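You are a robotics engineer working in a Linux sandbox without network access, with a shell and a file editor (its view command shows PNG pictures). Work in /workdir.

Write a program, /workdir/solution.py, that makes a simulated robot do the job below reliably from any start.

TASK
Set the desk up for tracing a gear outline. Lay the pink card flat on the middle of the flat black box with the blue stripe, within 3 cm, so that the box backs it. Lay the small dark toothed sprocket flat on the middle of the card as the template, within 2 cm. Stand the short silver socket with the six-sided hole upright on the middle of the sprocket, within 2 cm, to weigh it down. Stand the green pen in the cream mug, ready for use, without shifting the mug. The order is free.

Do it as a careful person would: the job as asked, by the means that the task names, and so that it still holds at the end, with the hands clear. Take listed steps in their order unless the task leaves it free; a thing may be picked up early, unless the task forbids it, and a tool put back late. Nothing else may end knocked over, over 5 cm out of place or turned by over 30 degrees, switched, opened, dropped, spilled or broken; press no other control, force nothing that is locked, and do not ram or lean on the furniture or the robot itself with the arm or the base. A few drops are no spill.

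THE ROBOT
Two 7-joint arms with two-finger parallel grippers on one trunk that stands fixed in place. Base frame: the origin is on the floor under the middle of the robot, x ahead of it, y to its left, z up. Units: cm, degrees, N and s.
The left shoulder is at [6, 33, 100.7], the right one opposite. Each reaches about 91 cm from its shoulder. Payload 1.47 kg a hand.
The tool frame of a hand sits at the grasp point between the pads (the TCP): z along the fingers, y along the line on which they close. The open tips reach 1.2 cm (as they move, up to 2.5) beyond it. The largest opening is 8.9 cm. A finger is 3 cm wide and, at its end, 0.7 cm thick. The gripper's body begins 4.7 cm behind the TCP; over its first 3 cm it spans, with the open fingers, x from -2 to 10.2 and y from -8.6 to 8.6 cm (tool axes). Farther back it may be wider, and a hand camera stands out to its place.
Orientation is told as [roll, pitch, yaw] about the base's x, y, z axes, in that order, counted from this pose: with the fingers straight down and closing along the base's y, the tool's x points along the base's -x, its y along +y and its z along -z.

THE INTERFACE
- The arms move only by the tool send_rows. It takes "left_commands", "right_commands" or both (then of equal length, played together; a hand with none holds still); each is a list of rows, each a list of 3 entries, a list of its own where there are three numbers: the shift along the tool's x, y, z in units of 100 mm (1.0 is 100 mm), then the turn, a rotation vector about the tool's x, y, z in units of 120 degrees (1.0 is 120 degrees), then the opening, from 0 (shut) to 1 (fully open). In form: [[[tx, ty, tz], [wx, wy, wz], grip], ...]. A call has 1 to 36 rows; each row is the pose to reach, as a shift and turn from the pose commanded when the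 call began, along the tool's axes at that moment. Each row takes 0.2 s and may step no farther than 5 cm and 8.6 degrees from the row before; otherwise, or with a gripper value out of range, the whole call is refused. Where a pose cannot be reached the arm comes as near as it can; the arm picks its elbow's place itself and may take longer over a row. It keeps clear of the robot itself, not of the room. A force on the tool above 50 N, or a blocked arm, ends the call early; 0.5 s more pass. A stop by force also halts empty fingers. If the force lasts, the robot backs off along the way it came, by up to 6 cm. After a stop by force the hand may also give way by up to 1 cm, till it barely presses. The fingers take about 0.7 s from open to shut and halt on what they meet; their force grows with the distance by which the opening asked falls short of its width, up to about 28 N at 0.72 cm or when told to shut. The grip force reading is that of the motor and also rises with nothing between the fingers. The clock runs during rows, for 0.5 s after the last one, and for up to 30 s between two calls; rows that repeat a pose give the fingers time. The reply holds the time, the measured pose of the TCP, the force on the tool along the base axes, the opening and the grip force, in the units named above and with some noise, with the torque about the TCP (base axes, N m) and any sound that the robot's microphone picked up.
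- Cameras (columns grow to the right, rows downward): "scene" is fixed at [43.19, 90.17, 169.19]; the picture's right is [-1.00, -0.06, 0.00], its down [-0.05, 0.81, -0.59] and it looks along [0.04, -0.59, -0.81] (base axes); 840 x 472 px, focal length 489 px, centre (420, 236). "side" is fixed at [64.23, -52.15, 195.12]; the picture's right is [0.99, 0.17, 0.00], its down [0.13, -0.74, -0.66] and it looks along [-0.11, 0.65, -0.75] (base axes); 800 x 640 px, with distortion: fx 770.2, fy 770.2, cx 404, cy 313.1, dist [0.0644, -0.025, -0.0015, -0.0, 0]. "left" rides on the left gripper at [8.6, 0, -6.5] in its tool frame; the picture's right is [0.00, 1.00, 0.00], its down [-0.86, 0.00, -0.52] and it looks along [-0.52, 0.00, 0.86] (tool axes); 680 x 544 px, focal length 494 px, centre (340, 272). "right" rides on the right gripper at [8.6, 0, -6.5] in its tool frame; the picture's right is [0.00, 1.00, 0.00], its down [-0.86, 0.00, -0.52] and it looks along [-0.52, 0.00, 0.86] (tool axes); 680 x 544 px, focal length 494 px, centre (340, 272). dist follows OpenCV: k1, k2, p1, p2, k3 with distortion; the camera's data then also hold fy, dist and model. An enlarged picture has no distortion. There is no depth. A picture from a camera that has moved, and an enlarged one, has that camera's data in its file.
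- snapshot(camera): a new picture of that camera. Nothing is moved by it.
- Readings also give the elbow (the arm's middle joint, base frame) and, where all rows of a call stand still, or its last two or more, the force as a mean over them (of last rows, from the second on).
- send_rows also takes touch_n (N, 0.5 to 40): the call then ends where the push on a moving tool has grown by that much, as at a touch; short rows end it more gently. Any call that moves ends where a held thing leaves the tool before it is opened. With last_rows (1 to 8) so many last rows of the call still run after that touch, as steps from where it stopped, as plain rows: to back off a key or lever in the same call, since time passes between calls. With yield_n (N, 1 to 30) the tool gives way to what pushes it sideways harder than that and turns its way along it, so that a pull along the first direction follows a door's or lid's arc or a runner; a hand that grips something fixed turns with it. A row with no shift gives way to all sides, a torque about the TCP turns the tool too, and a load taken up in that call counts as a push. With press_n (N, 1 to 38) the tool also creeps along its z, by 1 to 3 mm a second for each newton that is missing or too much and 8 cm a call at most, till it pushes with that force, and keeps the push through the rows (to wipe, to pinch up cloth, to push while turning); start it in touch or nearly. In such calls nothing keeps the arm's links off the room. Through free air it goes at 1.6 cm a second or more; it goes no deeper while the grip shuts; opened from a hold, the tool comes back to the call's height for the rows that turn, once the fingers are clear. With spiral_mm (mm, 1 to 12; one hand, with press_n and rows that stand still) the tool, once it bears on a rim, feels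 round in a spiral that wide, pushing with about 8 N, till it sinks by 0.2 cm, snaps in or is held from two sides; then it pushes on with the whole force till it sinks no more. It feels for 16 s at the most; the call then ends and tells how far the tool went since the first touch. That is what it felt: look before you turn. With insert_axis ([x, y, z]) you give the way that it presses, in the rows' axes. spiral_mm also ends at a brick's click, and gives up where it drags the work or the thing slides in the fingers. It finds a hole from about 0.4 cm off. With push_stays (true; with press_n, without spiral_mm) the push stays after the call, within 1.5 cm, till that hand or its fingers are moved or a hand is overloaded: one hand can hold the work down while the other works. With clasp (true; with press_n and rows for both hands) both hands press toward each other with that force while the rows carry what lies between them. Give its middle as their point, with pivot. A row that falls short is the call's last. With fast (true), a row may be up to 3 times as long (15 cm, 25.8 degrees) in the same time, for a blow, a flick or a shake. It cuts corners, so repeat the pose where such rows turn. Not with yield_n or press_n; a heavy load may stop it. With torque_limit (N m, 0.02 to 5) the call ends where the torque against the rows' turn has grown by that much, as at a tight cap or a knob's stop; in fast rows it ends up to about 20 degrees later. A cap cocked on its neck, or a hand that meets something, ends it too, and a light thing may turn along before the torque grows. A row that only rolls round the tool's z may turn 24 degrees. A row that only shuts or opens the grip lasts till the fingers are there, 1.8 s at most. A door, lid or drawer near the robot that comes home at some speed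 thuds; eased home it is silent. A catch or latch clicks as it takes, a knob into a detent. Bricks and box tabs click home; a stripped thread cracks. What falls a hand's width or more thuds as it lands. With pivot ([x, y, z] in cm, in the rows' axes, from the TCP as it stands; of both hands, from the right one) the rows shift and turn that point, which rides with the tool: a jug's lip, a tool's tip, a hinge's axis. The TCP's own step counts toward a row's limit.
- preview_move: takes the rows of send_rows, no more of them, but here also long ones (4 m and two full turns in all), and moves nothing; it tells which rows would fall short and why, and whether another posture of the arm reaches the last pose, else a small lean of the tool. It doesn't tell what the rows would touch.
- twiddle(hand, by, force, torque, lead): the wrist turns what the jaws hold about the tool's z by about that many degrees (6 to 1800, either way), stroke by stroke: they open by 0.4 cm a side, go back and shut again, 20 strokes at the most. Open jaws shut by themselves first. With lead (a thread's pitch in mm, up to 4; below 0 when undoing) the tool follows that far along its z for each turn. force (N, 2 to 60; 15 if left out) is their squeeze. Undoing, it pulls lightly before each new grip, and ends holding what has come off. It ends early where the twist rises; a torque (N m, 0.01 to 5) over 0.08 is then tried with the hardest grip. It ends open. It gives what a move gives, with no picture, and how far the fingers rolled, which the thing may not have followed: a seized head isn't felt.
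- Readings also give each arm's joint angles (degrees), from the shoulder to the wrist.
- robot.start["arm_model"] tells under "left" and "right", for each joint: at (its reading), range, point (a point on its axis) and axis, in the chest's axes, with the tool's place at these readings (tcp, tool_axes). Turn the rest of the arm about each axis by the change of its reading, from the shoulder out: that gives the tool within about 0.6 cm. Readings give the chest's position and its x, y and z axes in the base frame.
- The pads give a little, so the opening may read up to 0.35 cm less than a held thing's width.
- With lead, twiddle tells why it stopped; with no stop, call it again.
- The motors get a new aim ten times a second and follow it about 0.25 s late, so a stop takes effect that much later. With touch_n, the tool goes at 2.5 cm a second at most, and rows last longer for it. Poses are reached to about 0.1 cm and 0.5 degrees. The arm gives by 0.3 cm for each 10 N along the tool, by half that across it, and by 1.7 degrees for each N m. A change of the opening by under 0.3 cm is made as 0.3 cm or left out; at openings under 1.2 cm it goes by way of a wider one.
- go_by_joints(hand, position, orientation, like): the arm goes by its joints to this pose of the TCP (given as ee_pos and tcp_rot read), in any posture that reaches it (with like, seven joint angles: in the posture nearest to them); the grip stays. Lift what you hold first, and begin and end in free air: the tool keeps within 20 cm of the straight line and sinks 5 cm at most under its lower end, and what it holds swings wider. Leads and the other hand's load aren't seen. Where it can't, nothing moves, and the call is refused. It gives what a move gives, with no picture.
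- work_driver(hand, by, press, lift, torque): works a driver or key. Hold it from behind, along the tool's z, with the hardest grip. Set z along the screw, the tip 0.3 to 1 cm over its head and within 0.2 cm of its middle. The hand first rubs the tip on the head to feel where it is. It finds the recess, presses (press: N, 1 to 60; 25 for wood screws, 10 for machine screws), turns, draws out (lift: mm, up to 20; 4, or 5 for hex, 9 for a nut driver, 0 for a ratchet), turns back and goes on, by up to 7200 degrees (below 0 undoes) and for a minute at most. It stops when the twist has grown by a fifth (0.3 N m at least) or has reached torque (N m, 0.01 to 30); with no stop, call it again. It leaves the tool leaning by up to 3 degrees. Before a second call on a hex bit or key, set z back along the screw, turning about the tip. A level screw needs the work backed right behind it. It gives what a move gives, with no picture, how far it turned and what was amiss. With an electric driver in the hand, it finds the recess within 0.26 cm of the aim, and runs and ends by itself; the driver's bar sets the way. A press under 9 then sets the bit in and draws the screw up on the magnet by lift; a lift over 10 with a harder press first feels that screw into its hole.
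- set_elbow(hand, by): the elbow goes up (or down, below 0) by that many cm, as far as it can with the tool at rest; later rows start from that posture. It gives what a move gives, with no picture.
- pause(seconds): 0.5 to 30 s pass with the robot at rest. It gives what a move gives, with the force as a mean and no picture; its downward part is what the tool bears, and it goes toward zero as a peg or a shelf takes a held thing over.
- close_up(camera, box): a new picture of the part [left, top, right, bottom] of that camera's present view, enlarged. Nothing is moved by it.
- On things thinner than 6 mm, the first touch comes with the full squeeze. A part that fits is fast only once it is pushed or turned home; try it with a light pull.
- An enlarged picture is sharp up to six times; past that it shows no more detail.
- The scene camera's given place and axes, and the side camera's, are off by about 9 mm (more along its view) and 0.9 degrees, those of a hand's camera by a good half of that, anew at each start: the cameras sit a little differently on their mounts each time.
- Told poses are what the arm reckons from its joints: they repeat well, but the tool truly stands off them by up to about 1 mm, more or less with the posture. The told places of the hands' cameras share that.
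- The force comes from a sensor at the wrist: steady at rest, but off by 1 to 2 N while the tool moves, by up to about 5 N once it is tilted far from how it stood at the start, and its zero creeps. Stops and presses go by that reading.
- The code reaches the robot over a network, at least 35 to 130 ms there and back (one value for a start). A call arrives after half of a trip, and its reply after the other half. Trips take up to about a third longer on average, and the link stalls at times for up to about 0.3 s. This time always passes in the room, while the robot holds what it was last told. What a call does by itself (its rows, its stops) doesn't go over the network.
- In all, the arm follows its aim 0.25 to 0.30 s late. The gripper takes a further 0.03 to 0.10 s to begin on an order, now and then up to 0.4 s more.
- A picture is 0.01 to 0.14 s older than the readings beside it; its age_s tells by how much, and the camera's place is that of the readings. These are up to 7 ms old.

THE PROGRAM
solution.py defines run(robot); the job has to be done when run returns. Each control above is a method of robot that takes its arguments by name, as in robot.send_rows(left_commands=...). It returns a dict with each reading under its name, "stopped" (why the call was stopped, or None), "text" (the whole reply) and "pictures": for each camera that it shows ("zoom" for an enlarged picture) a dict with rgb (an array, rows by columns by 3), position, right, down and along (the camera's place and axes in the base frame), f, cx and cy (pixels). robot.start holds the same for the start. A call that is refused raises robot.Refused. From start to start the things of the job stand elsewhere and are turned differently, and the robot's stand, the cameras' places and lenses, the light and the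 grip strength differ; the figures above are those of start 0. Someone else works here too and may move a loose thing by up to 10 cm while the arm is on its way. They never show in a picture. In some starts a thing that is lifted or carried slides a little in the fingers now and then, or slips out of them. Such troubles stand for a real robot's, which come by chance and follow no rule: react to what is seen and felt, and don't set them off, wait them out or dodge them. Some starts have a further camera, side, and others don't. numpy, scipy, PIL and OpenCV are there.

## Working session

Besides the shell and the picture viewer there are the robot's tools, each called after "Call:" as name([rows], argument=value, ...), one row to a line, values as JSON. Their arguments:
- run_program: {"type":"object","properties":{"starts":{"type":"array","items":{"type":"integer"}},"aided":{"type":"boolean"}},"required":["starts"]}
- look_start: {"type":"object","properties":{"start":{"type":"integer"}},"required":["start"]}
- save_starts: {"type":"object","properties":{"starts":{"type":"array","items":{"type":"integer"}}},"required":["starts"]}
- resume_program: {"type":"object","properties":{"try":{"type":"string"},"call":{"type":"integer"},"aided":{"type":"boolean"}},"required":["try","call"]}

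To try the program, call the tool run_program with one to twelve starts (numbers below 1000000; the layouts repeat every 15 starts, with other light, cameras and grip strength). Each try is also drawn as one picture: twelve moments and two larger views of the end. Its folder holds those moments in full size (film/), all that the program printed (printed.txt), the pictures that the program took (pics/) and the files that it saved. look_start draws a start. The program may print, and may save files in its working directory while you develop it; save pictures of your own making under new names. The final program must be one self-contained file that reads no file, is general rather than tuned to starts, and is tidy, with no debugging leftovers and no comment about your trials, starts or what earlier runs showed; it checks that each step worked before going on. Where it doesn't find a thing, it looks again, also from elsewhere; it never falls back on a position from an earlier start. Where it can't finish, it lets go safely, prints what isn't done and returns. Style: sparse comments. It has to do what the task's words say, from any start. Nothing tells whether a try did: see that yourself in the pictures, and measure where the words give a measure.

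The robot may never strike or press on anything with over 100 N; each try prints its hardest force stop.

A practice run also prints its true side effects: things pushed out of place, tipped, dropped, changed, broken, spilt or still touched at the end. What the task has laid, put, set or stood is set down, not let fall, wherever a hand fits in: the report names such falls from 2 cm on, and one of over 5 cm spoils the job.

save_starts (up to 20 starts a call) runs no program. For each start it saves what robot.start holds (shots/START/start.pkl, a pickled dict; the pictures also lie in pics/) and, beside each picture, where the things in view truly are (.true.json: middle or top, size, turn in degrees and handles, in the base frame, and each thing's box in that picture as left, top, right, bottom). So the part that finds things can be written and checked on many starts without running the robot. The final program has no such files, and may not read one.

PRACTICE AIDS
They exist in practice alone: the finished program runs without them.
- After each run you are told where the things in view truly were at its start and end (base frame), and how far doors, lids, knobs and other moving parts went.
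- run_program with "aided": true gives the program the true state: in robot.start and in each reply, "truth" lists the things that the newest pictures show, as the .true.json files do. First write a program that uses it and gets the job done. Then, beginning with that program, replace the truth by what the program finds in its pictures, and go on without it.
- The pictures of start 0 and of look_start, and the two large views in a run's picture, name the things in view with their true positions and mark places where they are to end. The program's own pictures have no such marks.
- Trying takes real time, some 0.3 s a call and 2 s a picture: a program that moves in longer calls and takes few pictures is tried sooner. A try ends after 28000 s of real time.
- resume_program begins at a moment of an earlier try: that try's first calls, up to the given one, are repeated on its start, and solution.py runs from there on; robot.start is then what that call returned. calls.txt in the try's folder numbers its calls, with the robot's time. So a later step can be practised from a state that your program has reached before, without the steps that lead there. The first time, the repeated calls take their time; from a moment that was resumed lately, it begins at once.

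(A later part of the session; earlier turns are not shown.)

View /workdir/m.png

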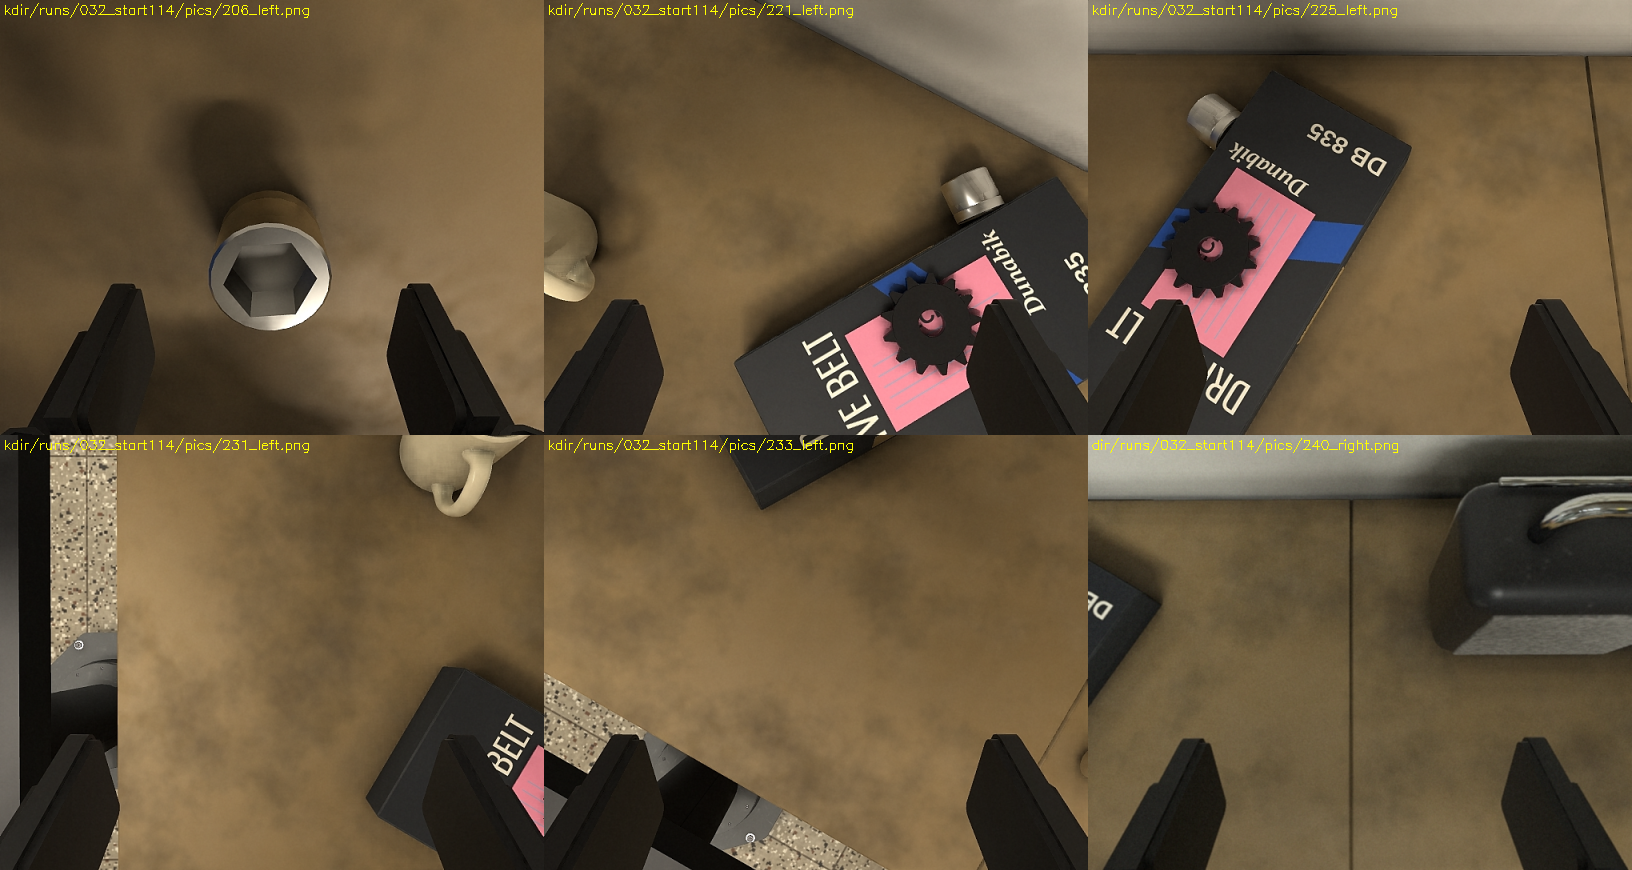

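```bash
cd /workdir && wc -l src/*.py && cat src/00_head.py src/10_model.py src/20_arm.py
```

```text
  150 src/00_head.py
  164 src/10_model.py
  330 src/20_arm.py
  174 src/30_camera.py
  252 src/40_find.py
  148 src/50_look.py
  104 src/55_slide.py
  190 src/60_work.py
  160 src/70_flat.py
  144 src/80_job.py
 1816 total
"""Set a desk up for tracing a gear: card on box, sprocket on card, socket on sprocket, pen in mug.

Lengths are in cm and angles in degrees, in the robot's base frame unless said otherwise.
"""
import itertools
from collections import Counter
from dataclasses import dataclass, replace

import cv2
import numpy as np
from scipy import ndimage, optimize
from scipy.spatial import cKDTree
from scipy.spatial.transform import Rotation

X, Y, Z = np.eye(3)
FINGERS_DOWN = np.diag([-1.0, 1.0, -1.0])
FULL_OPENING = 8.87
CAMERA_MOUNT = np.array([8.6, 0.0, -6.5])
CAMERA_SLANT = 31.0

# Length (along the thing's yaw), width and height. The pen's yaw points at its tip.
SIZES = {
    "box": (30.0, 14.0, 4.0),
    "card": (12.7, 7.6, 0.2),
    "sprocket": (7.3, 7.3, 0.6),
    "socket": (4.2, 4.2, 3.6),
    "pen": (14.2, 1.0, 1.0),
    "mug": (7.8, 7.8, 9.5),
}
ROUND = ("sprocket", "socket", "mug")
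STACK = ("box", "card", "sprocket", "socket")
BELOW = dict(zip(STACK[1:], STACK))


class Setback(Exception):
    """A step did not work; it may be tried again."""


# ---------------------------------------------------------------- geometry

def turn(axis, degrees):
    return Rotation.from_rotvec(np.radians(degrees) * np.asarray(axis, float)).as_matrix()


def aim(heading, lean=0.0, roll=0.0):
    """Tool axes: fingers down, leaning towards the heading, the camera on the far side from it."""
    return turn(Z, heading) @ turn(Y, -lean) @ FINGERS_DOWN @ turn(Z, roll)


def along(degrees):
    angle = np.radians(degrees)
    return np.stack([np.cos(angle), np.sin(angle), np.zeros_like(angle)], -1)


def bearing(vector):
    return float(np.degrees(np.arctan2(vector[1], vector[0])))


def wrap(degrees, period=360.0):
    return (degrees + period / 2) % period - period / 2


def norm(vectors):
    return np.linalg.norm(vectors, axis=-1)


def apart(a, b):
    return float(norm(a[:2] - b[:2]))


def angle_between(axes, other):
    return float(np.degrees(Rotation.from_matrix(axes.T @ other).magnitude()))


def backed(pose, distance):
    return pose[0] - pose[1][:, 2] * distance, pose[1]


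def raised(pose, height):
    return pose[0] + Z * height, pose[1]


def between(start, end, stride, swing):
    """Poses from just after start up to end, at most stride cm and swing degrees apart."""
    (p, axes), (q, end_axes) = start, end
    spin = Rotation.from_matrix(axes.T @ end_axes).as_rotvec(degrees=True)
    count = max(1, int(np.ceil(max(norm(q - p) / stride, norm(spin) / swing))))
    return [(p + (q - p) * t, axes @ turn(spin, t)) for t in np.arange(1, count + 1) / count]


def box_distance(offsets, half):
    beyond = np.abs(offsets) - half
    return norm(np.maximum(beyond, 0)) + np.minimum(beyond.max(-1), 0)


@dataclass
class Thing:
    name: str
    foot: np.ndarray
    yaw: float = 0.0
    score: float = 1.0

    @property
    def size(self):
        return np.array(SIZES[self.name])

    @property
    def top(self):
        return self.foot + Z * self.size[2]

    @property
    def middle(self):
        return self.foot + Z * self.size[2] / 2

    def place(self, local):
        return self.foot + np.asarray(local, float) @ turn(Z, self.yaw).T

    def local(self, points):
        return (points - self.foot) @ turn(Z, self.yaw)

    def outline(self, grow=0.0, count=32):
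        half = self.size[:2] / 2 + grow
        ring = along(np.arange(count) * 360.0 / count)
        if self.name not in ROUND:
            ring /= np.abs(ring).max(1, keepdims=True)
        return self.place(ring * [*half, 0.0])

    def covers(self, points, grow=0.0):
        level = points * [1, 1, 0] + Z * self.middle[2]
        return self.distance(level) <= grow if grow >= 0 else \
            box_distance(self.local(points)[..., :2], self.size[:2] / 2) <= grow

    def distance(self, points):
        offsets, half = self.local(points) - Z * self.size[2] / 2, self.size / 2
        if self.name not in ROUND:
            return box_distance(offsets, half)
        return box_distance(np.stack([norm(offsets[..., :2]), offsets[..., 2]], -1), half[1:])

    def spheres(self):
        """Rows of x, y, z and radius that roughly fill the thing."""
        length, width, height = self.size
        if self.name == "socket":
            return np.array([[*self.middle, 2.3]])
        if self.name == "pen":
            points = self.place(np.outer(np.linspace(-0.47, 0.47, 7), X * length))
        else:
            points = self.outline(-height / 2, 16)
        return np.column_stack([points + Z * height / 2, np.full(len(points), height / 2)])


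# ---------------------------------------------------------------- the robot's shape and kinematics

def tip_reach(opening):
    return float(np.interp(opening, [0, 1.8, 3.6, 5.3, 7.1, 8.9], [2.55, 2.58, 2.5, 2.3, 1.9, 1.27]))


def finger_spheres(opening):
    reach, pad = tip_reach(opening), opening / 2
    return np.array([[x, side * (pad + out), reach - back, radius]
                     for side in (1, -1) for x in (-1.05, 0, 1.05)
                     for out, back, radius in ((0.35, 0.45, 0.45), (0.7, 1.9, 0.65))])


def hand_spheres(opening):
    reach, pad = tip_reach(opening), opening / 2
    elbow_y, elbow_z = (np.interp(opening, [0, 2.7, 8.9], v) for v in ([4.4, 5.5, 7.7], [-4.4, -4.8, -6.8]))
    paired = [[0, pad + 0.9, reach - 3.9, 1.3], [0, (pad + elbow_y) / 2 + 0.4, (reach + elbow_z) / 2 - 2.2, 1.0],
              [0, elbow_y, elbow_z, 1.0], [0, 2.6, -7.0, 3.0], [0, 1.8, -12.0, 3.8]]
    single = [[-4.2, 0, -9.4, 2.0], [-4.2, 0, -11.2, 2.0], [9.5, 0, -8.2, 2.2], [6.0, 0, -11.0, 1.3],
              [0, 0, -17.0, 4.6], [0, 0, -21.5, 4.3], [0, 0, -26.0, 4.3]]
    return np.vstack([paired, np.array(paired) * [1, -1, 1, 1], single])


def carried(spheres, tcp, axes):
    """Spheres given in the tool frame, placed for each of several tool poses."""
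    centres = tcp[:, None] + np.einsum("nij,sj->nsi", axes, spheres[:, :3])
    return np.concatenate([centres, np.broadcast_to(spheres[:, 3:], (*centres.shape[:2], 1))], -1)


def held_spheres(thing, pose):
    spheres = thing.spheres()
    return np.column_stack([(spheres[:, :3] - pose[0]) @ pose[1], spheres[:, 3]])


def sphere_gap(a, b):
    return (norm(a[..., :, None, :3] - b[..., None, :, :3]) - a[..., :, None, 3] - b[..., None, :, 3]).min((-1, -2))


def trunk_distance(points):
    """Distance to the plate that carries the arms and to the mast on it."""
    plate = box_distance(points - [2.0, 0.0, 37.0], np.array([15.5, 47.0, 37.0]))
    return np.minimum(plate, norm(points[..., :2] - [-10.0, 0.0]) - 3.0)


class Chain:
    def __init__(self, start, side):
        model = start["arm_model"][side]
        origin, chest = np.array(start["chest position"]), np.array(start["chest axes"])
        self.zero = np.array(model["at"])
        self.points = origin + np.array(model["point"]) @ chest
        self.axes = np.array(model["axis"]) @ chest
        self.axes /= norm(self.axes)[:, None]
        self.tcp = origin + np.array(model["tcp"]) @ chest
        self.tool = Rotation.from_matrix((np.array(model["tool_axes"]) @ chest).T).as_matrix()
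        self.low, self.high = np.array(model["range"]).T + [[4.0], [-4.0]]
        # Neither stretched straight nor folded on itself.
        self.low[3], self.high[3], self.high[5] = 34.0, 166.0, 150.0
        self.shoulder = self.points[0]
        self.column = self._upright((0, 9.5), (-8, 7.0), (-15, 6.0), (-22, 6.5))
        # The robot holds the other arm further off than the column's shape requires.
        self.berth = self._upright((9, 13.5), (0, 14.0), (-8, 12.5), (-15, 8.0), (-22, 6.5))

    def _upright(self, *rings):
        return np.array([[*self.shoulder + Z * height, radius] for height, radius in rings])

    def forward(self, joints):
        joints = np.atleast_2d(joints)
        spin, shift = np.tile(np.eye(3), (len(joints), 1, 1)), np.zeros((len(joints), 3))
        points, axes = np.empty((2, len(joints), 7, 3))
        for i, angle in enumerate(np.radians(joints - self.zero).T[:, :, None, None]):
            points[:, i], axes[:, i] = spin @ self.points[i] + shift, spin @ self.axes[i]
            cross = np.cross(np.eye(3), self.axes[i])
            spin = spin @ (np.eye(3) + np.sin(angle) * cross + (1 - np.cos(angle)) * (cross @ cross))
            shift = points[:, i] - spin @ self.points[i]
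        return spin @ self.tcp + shift, spin @ self.tool, points, axes

    def solve(self, joints, tcp, tool, rounds=8):
        """Least-motion postures near the given ones that reach the poses, and which of them do."""
        joints, miss = np.array(joints, float), np.zeros(len(joints))
        live = np.arange(len(joints))
        for _ in range(rounds):
            at, facing, points, axes = self.forward(joints[live])
            twist = Rotation.from_matrix(tool[live] @ facing.transpose(0, 2, 1), ).as_rotvec()
            error = np.hstack([tcp[live] - at, 20 * twist])
            miss[live] = norm(error)
            slopes = np.concatenate([np.cross(axes, at[:, None] - points), 20 * axes], -1)
            stiff = slopes.transpose(0, 2, 1) @ slopes + np.eye(6) * (0.5 + miss[live, None, None])
            step = np.degrees(slopes @ np.linalg.solve(stiff, error[..., None]))[..., 0]
            joints[live] += step * np.minimum(1, 25 / (np.abs(step).max(1, keepdims=True) + 1e-9))
            joints[:, 1::2] = np.clip(joints[:, 1::2], self.low[1::2], self.high[1::2])
            live = live[miss[live] > 0.03]
            if not len(live):
                break
        return joints, miss < 0.06

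    def seeds(self, tcp, tool):
        """Elbow-up postures from which to search for each pose: (poses, seeds, 7)."""
        wrist = tcp - 24 * tool[:, :, 2] - self.shoulder
        swing = np.degrees(np.arctan2(wrist[:, 1], wrist[:, 0])) * self.axes[0, 2]
        far = norm(wrist[:, :2])
        seeds = []
        for swivel, roll in itertools.product((-35, 0, 35), (-80, 0, 80)):
            seed = np.zeros((len(tcp), 7))
            seed[:, 0] = swing - swivel * self.axes[0, 2]
            seed[:, 1] = np.interp(far, [15, 70], [-15, 60]) + abs(swivel) / 2
            seed[:, 2:6] = swivel, 0, roll, 70
            seed[:, 3] = np.interp(far, [15, 70], [140, 55])
            facing, axes = self.forward(seed)[1::2]
            twist = Rotation.from_matrix(tool @ facing.transpose(0, 2, 1)).as_quat()
            seed[:, 6] = wrap(2 * np.degrees(np.arctan2((twist[:, :3] * axes[:, 6]).sum(1), twist[:, 3])))
            seeds.append(seed)
        return np.stack(seeds, 1)

    def links(self, points, axes, tcp, tool):
        """Spheres on the upper arm (4), forearm (4) and wrist (4)."""
        shoulder, upper, elbow, wrist = (points[:, i] for i in (0, 2, 3, 4))
        back = axes[:, 4] * np.sign(((elbow - wrist) * axes[:, 4]).sum(1, keepdims=True))
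        centres = [shoulder + (upper - shoulder) * t for t in (0.35, 0.65, 0.95)] + [elbow]
        centres += [wrist + back * d for d in (31, 23, 16, 9)]
        centres += [wrist + axes[:, 5] * 4, wrist - axes[:, 5] * 4, wrist, (wrist + tcp - 24.7 * tool[:, :, 2]) / 2]
        radii = np.array([8.0, 6.5, 6.0, 9.0, 7.0, 5.5, 5.5, 6.5, 4.3, 4.3, 4.5, 4.5])
        centres = np.stack(centres, 1)
        return np.concatenate([centres, np.broadcast_to(radii[:, None], (*centres.shape[:2], 1))], -1)


class Room:
    """What the arms must keep off. Until it is surveyed, all the space over a desk counts as taken."""

    def __init__(self):
        self.level, self.front, self.back, self.ends = 104.0, 22.0, 80.0, (-75.0, 68.0)
        self.heights = self.clutter = None
        self.things = {}
        self.pen_in_mug = False

    def distance(self, points, skip=()):
        x, y, z = np.moveaxis(points, -1, 0)
        gaps = [self.back - x, y - self.ends[0], self.ends[1] - y]
        # Cupboards and shelves hang on the wall above the desk.
        for depth, height in ((13.0, 121.0), (28.0, 147.0)):
            gaps.append(self._corner(self.back - depth - x, height - z))
        if "desk" not in skip:
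            gaps.append(self._corner(self.front - x, z - self.level))
        if self.clutter is None:
            gaps.append(self._corner(52.0 - x, z - 116.0))
        else:
            gaps.append(self.clutter.query(points, distance_upper_bound=16.0)[0] - 0.5)
        for name, thing in self.things.items():
            if name not in skip:
                gaps.append(thing.distance(points))
        if "mug" in self.things and "mug" not in skip:
            mug = self.things["mug"]
            gaps.append(norm(points - mug.place([5.2, 0, 5.5])) - 3.0)
            if self.pen_in_mug:
                gaps.append(norm(points - mug.top) - 7.5)
        return np.min(gaps, 0)

    @staticmethod
    def _corner(a, b):
        return np.hypot(np.maximum(a, 0), np.maximum(b, 0)) + np.minimum(np.maximum(a, b), 0)

    def gap(self, spheres, skip=()):
        return (self.distance(spheres[..., :3], skip) - spheres[..., 3]).min(-1)


# ---------------------------------------------------------------- moving

JOINT_WEIGHTS = np.array([1.0, 1.0, 0.8, 0.8, 0.6, 0.6, 0.3])
WAYS_OUT = np.array([[0, 0, 4], [0, 0, 9], [0, 0, 18], [6, 0, 11], [14, 0, 14], [22, 0, 20]], float)


@dataclass
class Approach:
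    """Tool poses from free air to where the work is done."""
    poses: list
    opening: float
    touches: tuple = ()
    load: np.ndarray = None
    cost: float = 0.0
    joints: np.ndarray = None


def span(posture, other):
    return norm((posture - other) * JOINT_WEIGHTS)


def line(start, end, step):
    return np.linspace(start, end, 2 + int(span(start, end) / step))


def connect(ends, targets, advance):
    """Grow a tree of paths from each end until they meet; returns the joined path, or None."""
    trees = [[[end]] for end in ends]
    for count, target in enumerate(targets):
        grown = [None, None]
        for side in (count % 2, 1 - count % 2):
            nearest = trees[side][span(np.array([path[-1] for path in trees[side]]), target).argmin()]
            target = advance(nearest[-1], target)
            grown[side] = nearest + [target]
            if span(target, nearest[-1]) > 1:
                trees[side].append(grown[side])
        if span(grown[0][-1], grown[1][-1]) < 0.01:
            return grown[0] + grown[1][::-1]
    return None


def straightened(path, passable):
    steps = [posture for a, b in zip(path, path[1:]) for posture in line(a, b, 12.0)[:-1]] + [path[-1]]
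    kept = [0]
    while kept[-1] < len(steps) - 1:
        here = kept[-1]
        kept.append(next((far for far in range(len(steps) - 1, here + 1, -1) if passable(steps[here], steps[far])), here + 1))
    return [steps[index] for index in kept]


class Arm:
    def __init__(self, robot, side, readings, room):
        self.robot, self.side, self.readings, self.room = robot, side, readings, room
        self.chain = Chain(robot.start, side)
        self.sign = 1 if side == "left" else -1
        self.other = None
        self.grip = min(1.0, self.opening / FULL_OPENING)
        self.commanded = self.pose
        self.held = self.load = None
        self.held_width = 0.0
        self.shunned = []
        self.random = np.random.default_rng(0)

    @property
    def pose(self):
        facing = Rotation.from_euler("xyz", self.readings[f"{self.side}_tcp_rot"], degrees=True)
        return np.array(self.readings[f"{self.side}_ee_pos"]), facing.as_matrix() @ FINGERS_DOWN

    @property
    def joints(self):
        return np.array(self.readings[f"{self.side}_joint angles"])

    @property
    def opening(self):
        return self.readings[f"{self.side}_opening"]

    @property
    def resting(self):
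        return np.array([30.0 * self.sign * self.chain.axes[0, 2], -40, 0, 100, 0, 105, 0])

    @property
    def parked(self):
        return np.abs(self.joints - self.resting).max() < 8

    def spheres(self, joints=None):
        tcp, tool, points, axes = self.chain.forward(self.joints if joints is None else joints)
        hand = np.vstack([hand_spheres(FULL_OPENING), finger_spheres(self.opening)])
        return np.vstack([self.chain.berth, self.chain.links(points, axes, tcp, tool)[0], carried(hand, tcp, tool)[0]])

    def hand_gap(self, tcp, tool, opening, touches=(), load=None):
        tips = finger_spheres(opening) if load is None else np.vstack([finger_spheres(opening), load])
        return np.minimum(self.room.gap(carried(hand_spheres(opening), tcp, tool), touches[:1]),
                          self.room.gap(carried(tips, tcp, tool), touches) + 0.5)

    def gap(self, joints, opening, touches=(), load=None, other=None, allowance=0.0):
        """Clearance of whole postures from the room and, with an allowance added, from the robot itself."""
        tcp, tool, points, axes = self.chain.forward(joints)
        links = self.chain.links(points, axes, tcp, tool)
        hand = carried(np.vstack([hand_spheres(opening), [0, 0, 0, opening / 2 + 2]]), tcp, tool)
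        whole = np.concatenate([links, hand], 1)
        own = np.min([(trunk_distance(whole[..., :3]) - whole[..., 3]).min(1),
                      sphere_gap(whole[:, 5:], self.chain.column),
                      sphere_gap(hand, links[:, :6]) + 1.0,
                      sphere_gap(whole, self.other.spheres(other)) - 1.0], 0)
        return np.min([self.hand_gap(tcp, tool, opening, touches, load), self.room.gap(links), own + allowance], 0)

    def travel_gap(self, joints):
        return self.gap(joints, self.opening, load=self.load, allowance=2.0)

    def rank(self, approaches, near=None):
        """The approaches that this arm can follow, each with its best posture, cheapest first."""
        near = self.joints if near is None else near
        usable = []
        for one in approaches:
            tcp, tool = (np.array(part) for part in zip(*one.poses))
            reachable = norm(tcp - 24.7 * tool[:, :, 2] - self.chain.shoulder).max() < 72.5
            if reachable and self.hand_gap(tcp, tool, one.opening, one.touches, one.load).min() > 0.4:
                usable.append(one)
        if not usable:
            return []
        tcp, tool = (np.array([[pose[i] for pose in one.poses] for one in usable]) for i in (0, 1))
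        seeds = self.chain.seeds(tcp[:, -1], tool[:, -1])
        seeds = np.concatenate([seeds, np.tile(near, (len(usable), 1, 1))], 1)
        owner = np.repeat(np.arange(len(usable)), seeds.shape[1])
        joints, good = self.chain.solve(seeds.reshape(-1, 7), tcp[owner, -1], tool[owner, -1], 30)
        joints, track = wrap(joints), []
        for k in reversed(range(tcp.shape[1])):
            moved, reached = self.chain.solve(joints, tcp[owner, k], tool[owner, k], 10)
            good &= reached & (np.abs(moved - joints).max(1) < 50)
            joints = moved
            track.append(joints)
        track = np.stack(track, 1)
        margin = np.minimum(track - self.chain.low, self.chain.high - track).min(1)
        good &= margin.min(1) > 0.5
        ranked = []
        for index in np.unique(owner[good]):
            one, rows = usable[index], np.flatnonzero(good & (owner == index))
            gap = self.gap(track[rows].reshape(-1, 7), one.opening, one.touches, one.load, self.other.resting)
            gap = gap.reshape(len(rows), -1).min(1)
            elbow = self.chain.forward(joints[rows])[2][:, 3, 2] - self.chain.shoulder[2]
            cost = (one.cost + 12 * np.exp(-gap / 1.3) + 4 * np.exp(-margin[rows] / 8).sum(1)
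                    + np.maximum(0, 16 - elbow) / 6 + span(joints[rows], near) / 60)
            cost += np.abs(np.diff(track[rows], axis=1) * JOINT_WEIGHTS).max(2).sum(1) / 60
            for failed in self.shunned:
                cost += 8 * (span(joints[rows], failed) < 30)
            cost[gap < 0.4] = np.inf
            if np.isfinite(cost.min()):
                ranked.append(replace(one, cost=float(cost.min()), joints=joints[rows[cost.argmin()]]))
        return sorted(ranked, key=lambda one: one.cost)

    def route(self, goal):
        """Postures up to the goal, joined by clear straight lines in joint space."""
        ends = np.array([self.joints, goal])
        end_gaps = self.travel_gap(ends)
        end_tcps, end_tools = self.chain.forward(ends)[:2]

        def clear(joints):
            needed = np.minimum(3.0, (end_gaps - 0.4 + span(joints[:, None], ends) / 12).min(1))
            fine = self.travel_gap(joints) >= needed
            if self.load is not None:
                fine &= self.chain.forward(joints)[0][:, 0] > min(self.room.front + 4, end_tcps[:, 0].min() - 0.5)
            return fine

        def passable(a, b):
            steps = line(a, b, 1.5)
            return clear(steps[::-6]).all() and clear(steps).all()

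        def advance(a, b):
            steps = line(a, b, 1.5)
            for first in range(1, len(steps), 16):
                blocked = np.flatnonzero(~clear(steps[first:first + 16]))
                if len(blocked):
                    return steps[int(0.8 * (first + blocked[0] - 1))]
            return b

        if passable(*ends):
            return [goal]
        which, count = np.tile([0, 1], len(WAYS_OUT)), 2400
        lifted = self.chain.solve(ends[which], end_tcps[which] + np.repeat(WAYS_OUT, 2, 0), end_tools[which], 20)[0]
        a, b = (self.random.choice(lifted[which == end], count) for end in (0, 1))
        spread = np.minimum(15 + np.arange(count) / 12, 110)[:, None] * self.random.random((count, 1))
        scattered = self.random.normal(a + (b - a) * self.random.random((count, 1)), spread)
        path = connect(ends, np.clip(np.vstack([lifted, scattered]), self.chain.low, self.chain.high), advance)
        if not path:
            raise Setback(f"no clear way for the {self.side} arm")
        return straightened(straightened(path[::-1], passable)[::-1], passable)[1:]

    def travel(self, goal):
        tcp, tool = (part[0] for part in self.chain.forward(goal)[:2])
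        for _ in range(6):
            if np.abs(goal - self.joints).max() < 0.5 or all(self._hop(waypoint) for waypoint in self.route(goal)):
                return
            if norm(self.pose[0] - tcp) < 0.7 and angle_between(self.pose[1], tool) < 2.0:
                return
        raise Setback(f"the {self.side} arm did not arrive")

    def park(self):
        if not self.parked:
            self.travel(self.resting)

    def go(self, approach):
        self.other.park()
        self.shunned.append(approach.joints)
        self.travel(approach.joints)
        if len(approach.poses) > 1 and not self.can_follow(approach.poses[1:]):
            raise Setback(f"the {self.side} arm cannot go on from this posture")
        self.shunned.pop()

    def can_follow(self, poses):
        try:
            reply = self.robot.preview_move(**self._commands([(*pose, self.grip) for pose in poses]))
        except self.robot.Refused:
            return False
        return "would fall short" not in reply["text"]

    def _hop(self, goal):
        """Go in steps that are the shorter the less room there is to stray; returns whether the posture was kept."""
        start = self.joints
        postures = np.linspace(start, goal, 9)
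        way, tools = self.chain.forward(postures)[:2]
        gap = self.travel_gap(postures).min()
        size = np.abs((goal - start) * JOINT_WEIGHTS).max()
        sag = min(way[0, 2], way[-1, 2]) - way[:, 2].min()
        bulge = norm(way - np.linspace(way[0], way[-1], 9)).max()
        short = size < np.clip(10 * gap, 14, 60) and sag < 2.5 and bulge < np.clip(gap - 1.5, 0.7, 9)
        if not (short and self._by_joints(goal, way[-1], tools[-1])):
            if not short or size > 20:
                return self._hop((start + goal) / 2) and self._hop(goal)
            self.move(*zip(way[1:], tools[1:]))
        return np.abs((goal - self.joints) * JOINT_WEIGHTS).max() < 10

    def _by_joints(self, joints, tcp, tool):
        """Returns whether the robot took the move on; close to itself it only follows rows."""
        facing = Rotation.from_matrix(tool @ FINGERS_DOWN).as_euler("xyz", degrees=True)
        try:
            reply = self.robot.go_by_joints(hand=self.side, position=tcp.tolist(), orientation=facing.tolist(),
                                            like=joints.tolist())
        except self.robot.Refused:
            return False
        stopped = self._heed(reply, (tcp, tool))
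        if stopped:
            raise Setback(f"the {self.side} arm was stopped: {stopped}")
        return True

    def withdraw(self):
        """Leave a tight place by the straight move that has most room."""
        pose = self.pose
        if self.travel_gap(self.joints[None])[0] > 3:
            return

        def room_towards(end):
            tcp, tool = (np.array(part) for part in zip(*between(pose, end, 1.0, 5.0)))
            return np.minimum(self.hand_gap(tcp, tool, self.opening, load=self.load), 2.0).mean()

        ends = [backed(pose, 7.0), raised(pose, 7.0)] + [(pose[0] + 4 * way + 6 * Z, pose[1]) for way in (X, self.sign * Y)]
        ends.sort(key=room_towards, reverse=True)
        end = next((end for end in ends if room_towards(end) > room_towards(ends[0]) - 0.3 and self.can_follow([end])), None)
        stopped = end and self.play(self.rows([end], 1.5))
        if stopped:
            raise Setback(f"the {self.side} arm was stopped: {stopped}")

    def _commands(self, rows):
        origin, frame = self.commanded
        return {f"{self.side}_commands": [
            [(frame.T @ (tcp - origin) / 10).tolist(),
             (Rotation.from_matrix(frame.T @ tool).as_rotvec(degrees=True) / 120).tolist(), float(grip)]
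            for tcp, tool, grip in rows]}

    def _heed(self, reply, target):
        self.readings.update(reply)
        tcp, tool = self.pose
        arrived = norm(tcp - target[0]) < 0.25 and angle_between(tool, target[1]) < 1.0
        self.commanded = target if arrived and not reply["stopped"] else (tcp, tool)
        slipped = self.opening < max(0.55 * self.held_width, self.held_width - 0.8)
        if self.held_width and (slipped or "left the tool" in (reply["stopped"] or "")):
            self.held_width = 0.0
            raise Setback(f"the {self.held[0].name} slipped")
        return reply["stopped"]

    def play(self, rows, **options):
        """Play rows of (position, axes, grip); returns why they were stopped, if they were."""
        for first in range(0, len(rows), 36):
            batch = rows[first:first + 36]
            try:
                reply = self.robot.send_rows(**self._commands(batch), **options)
            except self.robot.Refused as refusal:
                raise Setback(f"the {self.side} arm refused a move: {refusal}")
            self.grip = batch[-1][2]
            stopped = self._heed(reply, batch[-1][:2])
            if stopped:
                return stopped
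        return None

    def rows(self, poses, stride=3.0, swing=6.0, opening=None):
        steps = [step for a, b in zip([self.commanded, *poses], poses) for step in between(a, b, stride, swing)]
        last = self.grip if opening is None else min(1.0, opening / FULL_OPENING)
        return [(*step, grip) for step, grip in zip(steps, np.linspace(self.grip, last, len(steps) + 1)[1:])]

    def move(self, *poses, stride=3.0, opening=None):
        stopped = self.play(self.rows(poses, stride, opening=opening))
        if stopped:
            raise Setback(f"the {self.side} arm was stopped: {stopped}")
        if norm(self.pose[0] - poses[-1][0]) > 0.7:
            raise Setback(f"the {self.side} arm fell short")

    def feel(self, pose, force=2.5, stride=0.4):
        """Go slowly towards the pose; returns whether something was touched on the way."""
        stopped = self.play(self.rows([pose], stride, 2.0), touch_n=force)
        if stopped and "force" not in stopped:
            raise Setback(f"the {self.side} arm was stopped: {stopped}")
        return bool(stopped)

    def set_opening(self, opening):
        grip = min(1.0, opening / FULL_OPENING)
        if abs(grip - self.grip) > 0.01:
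            self.play([(*self.commanded, grip)])

    def shut(self):
        self.play([(*self.commanded, 0.0)])
        self.play([(*self.commanded, 0.0)] * 2)

    def take(self, thing, grip):
        self.held, self.load, self.held_width = (thing, grip), held_spheres(thing, grip), self.opening

    def release(self, opening, steps=6):
        self.held, self.load, self.held_width = None, None, 0.0
        grips = np.linspace(self.opening + 0.4, opening, steps) / FULL_OPENING
        self.play([(*self.commanded, min(grip, 1.0)) for grip in grips])
```

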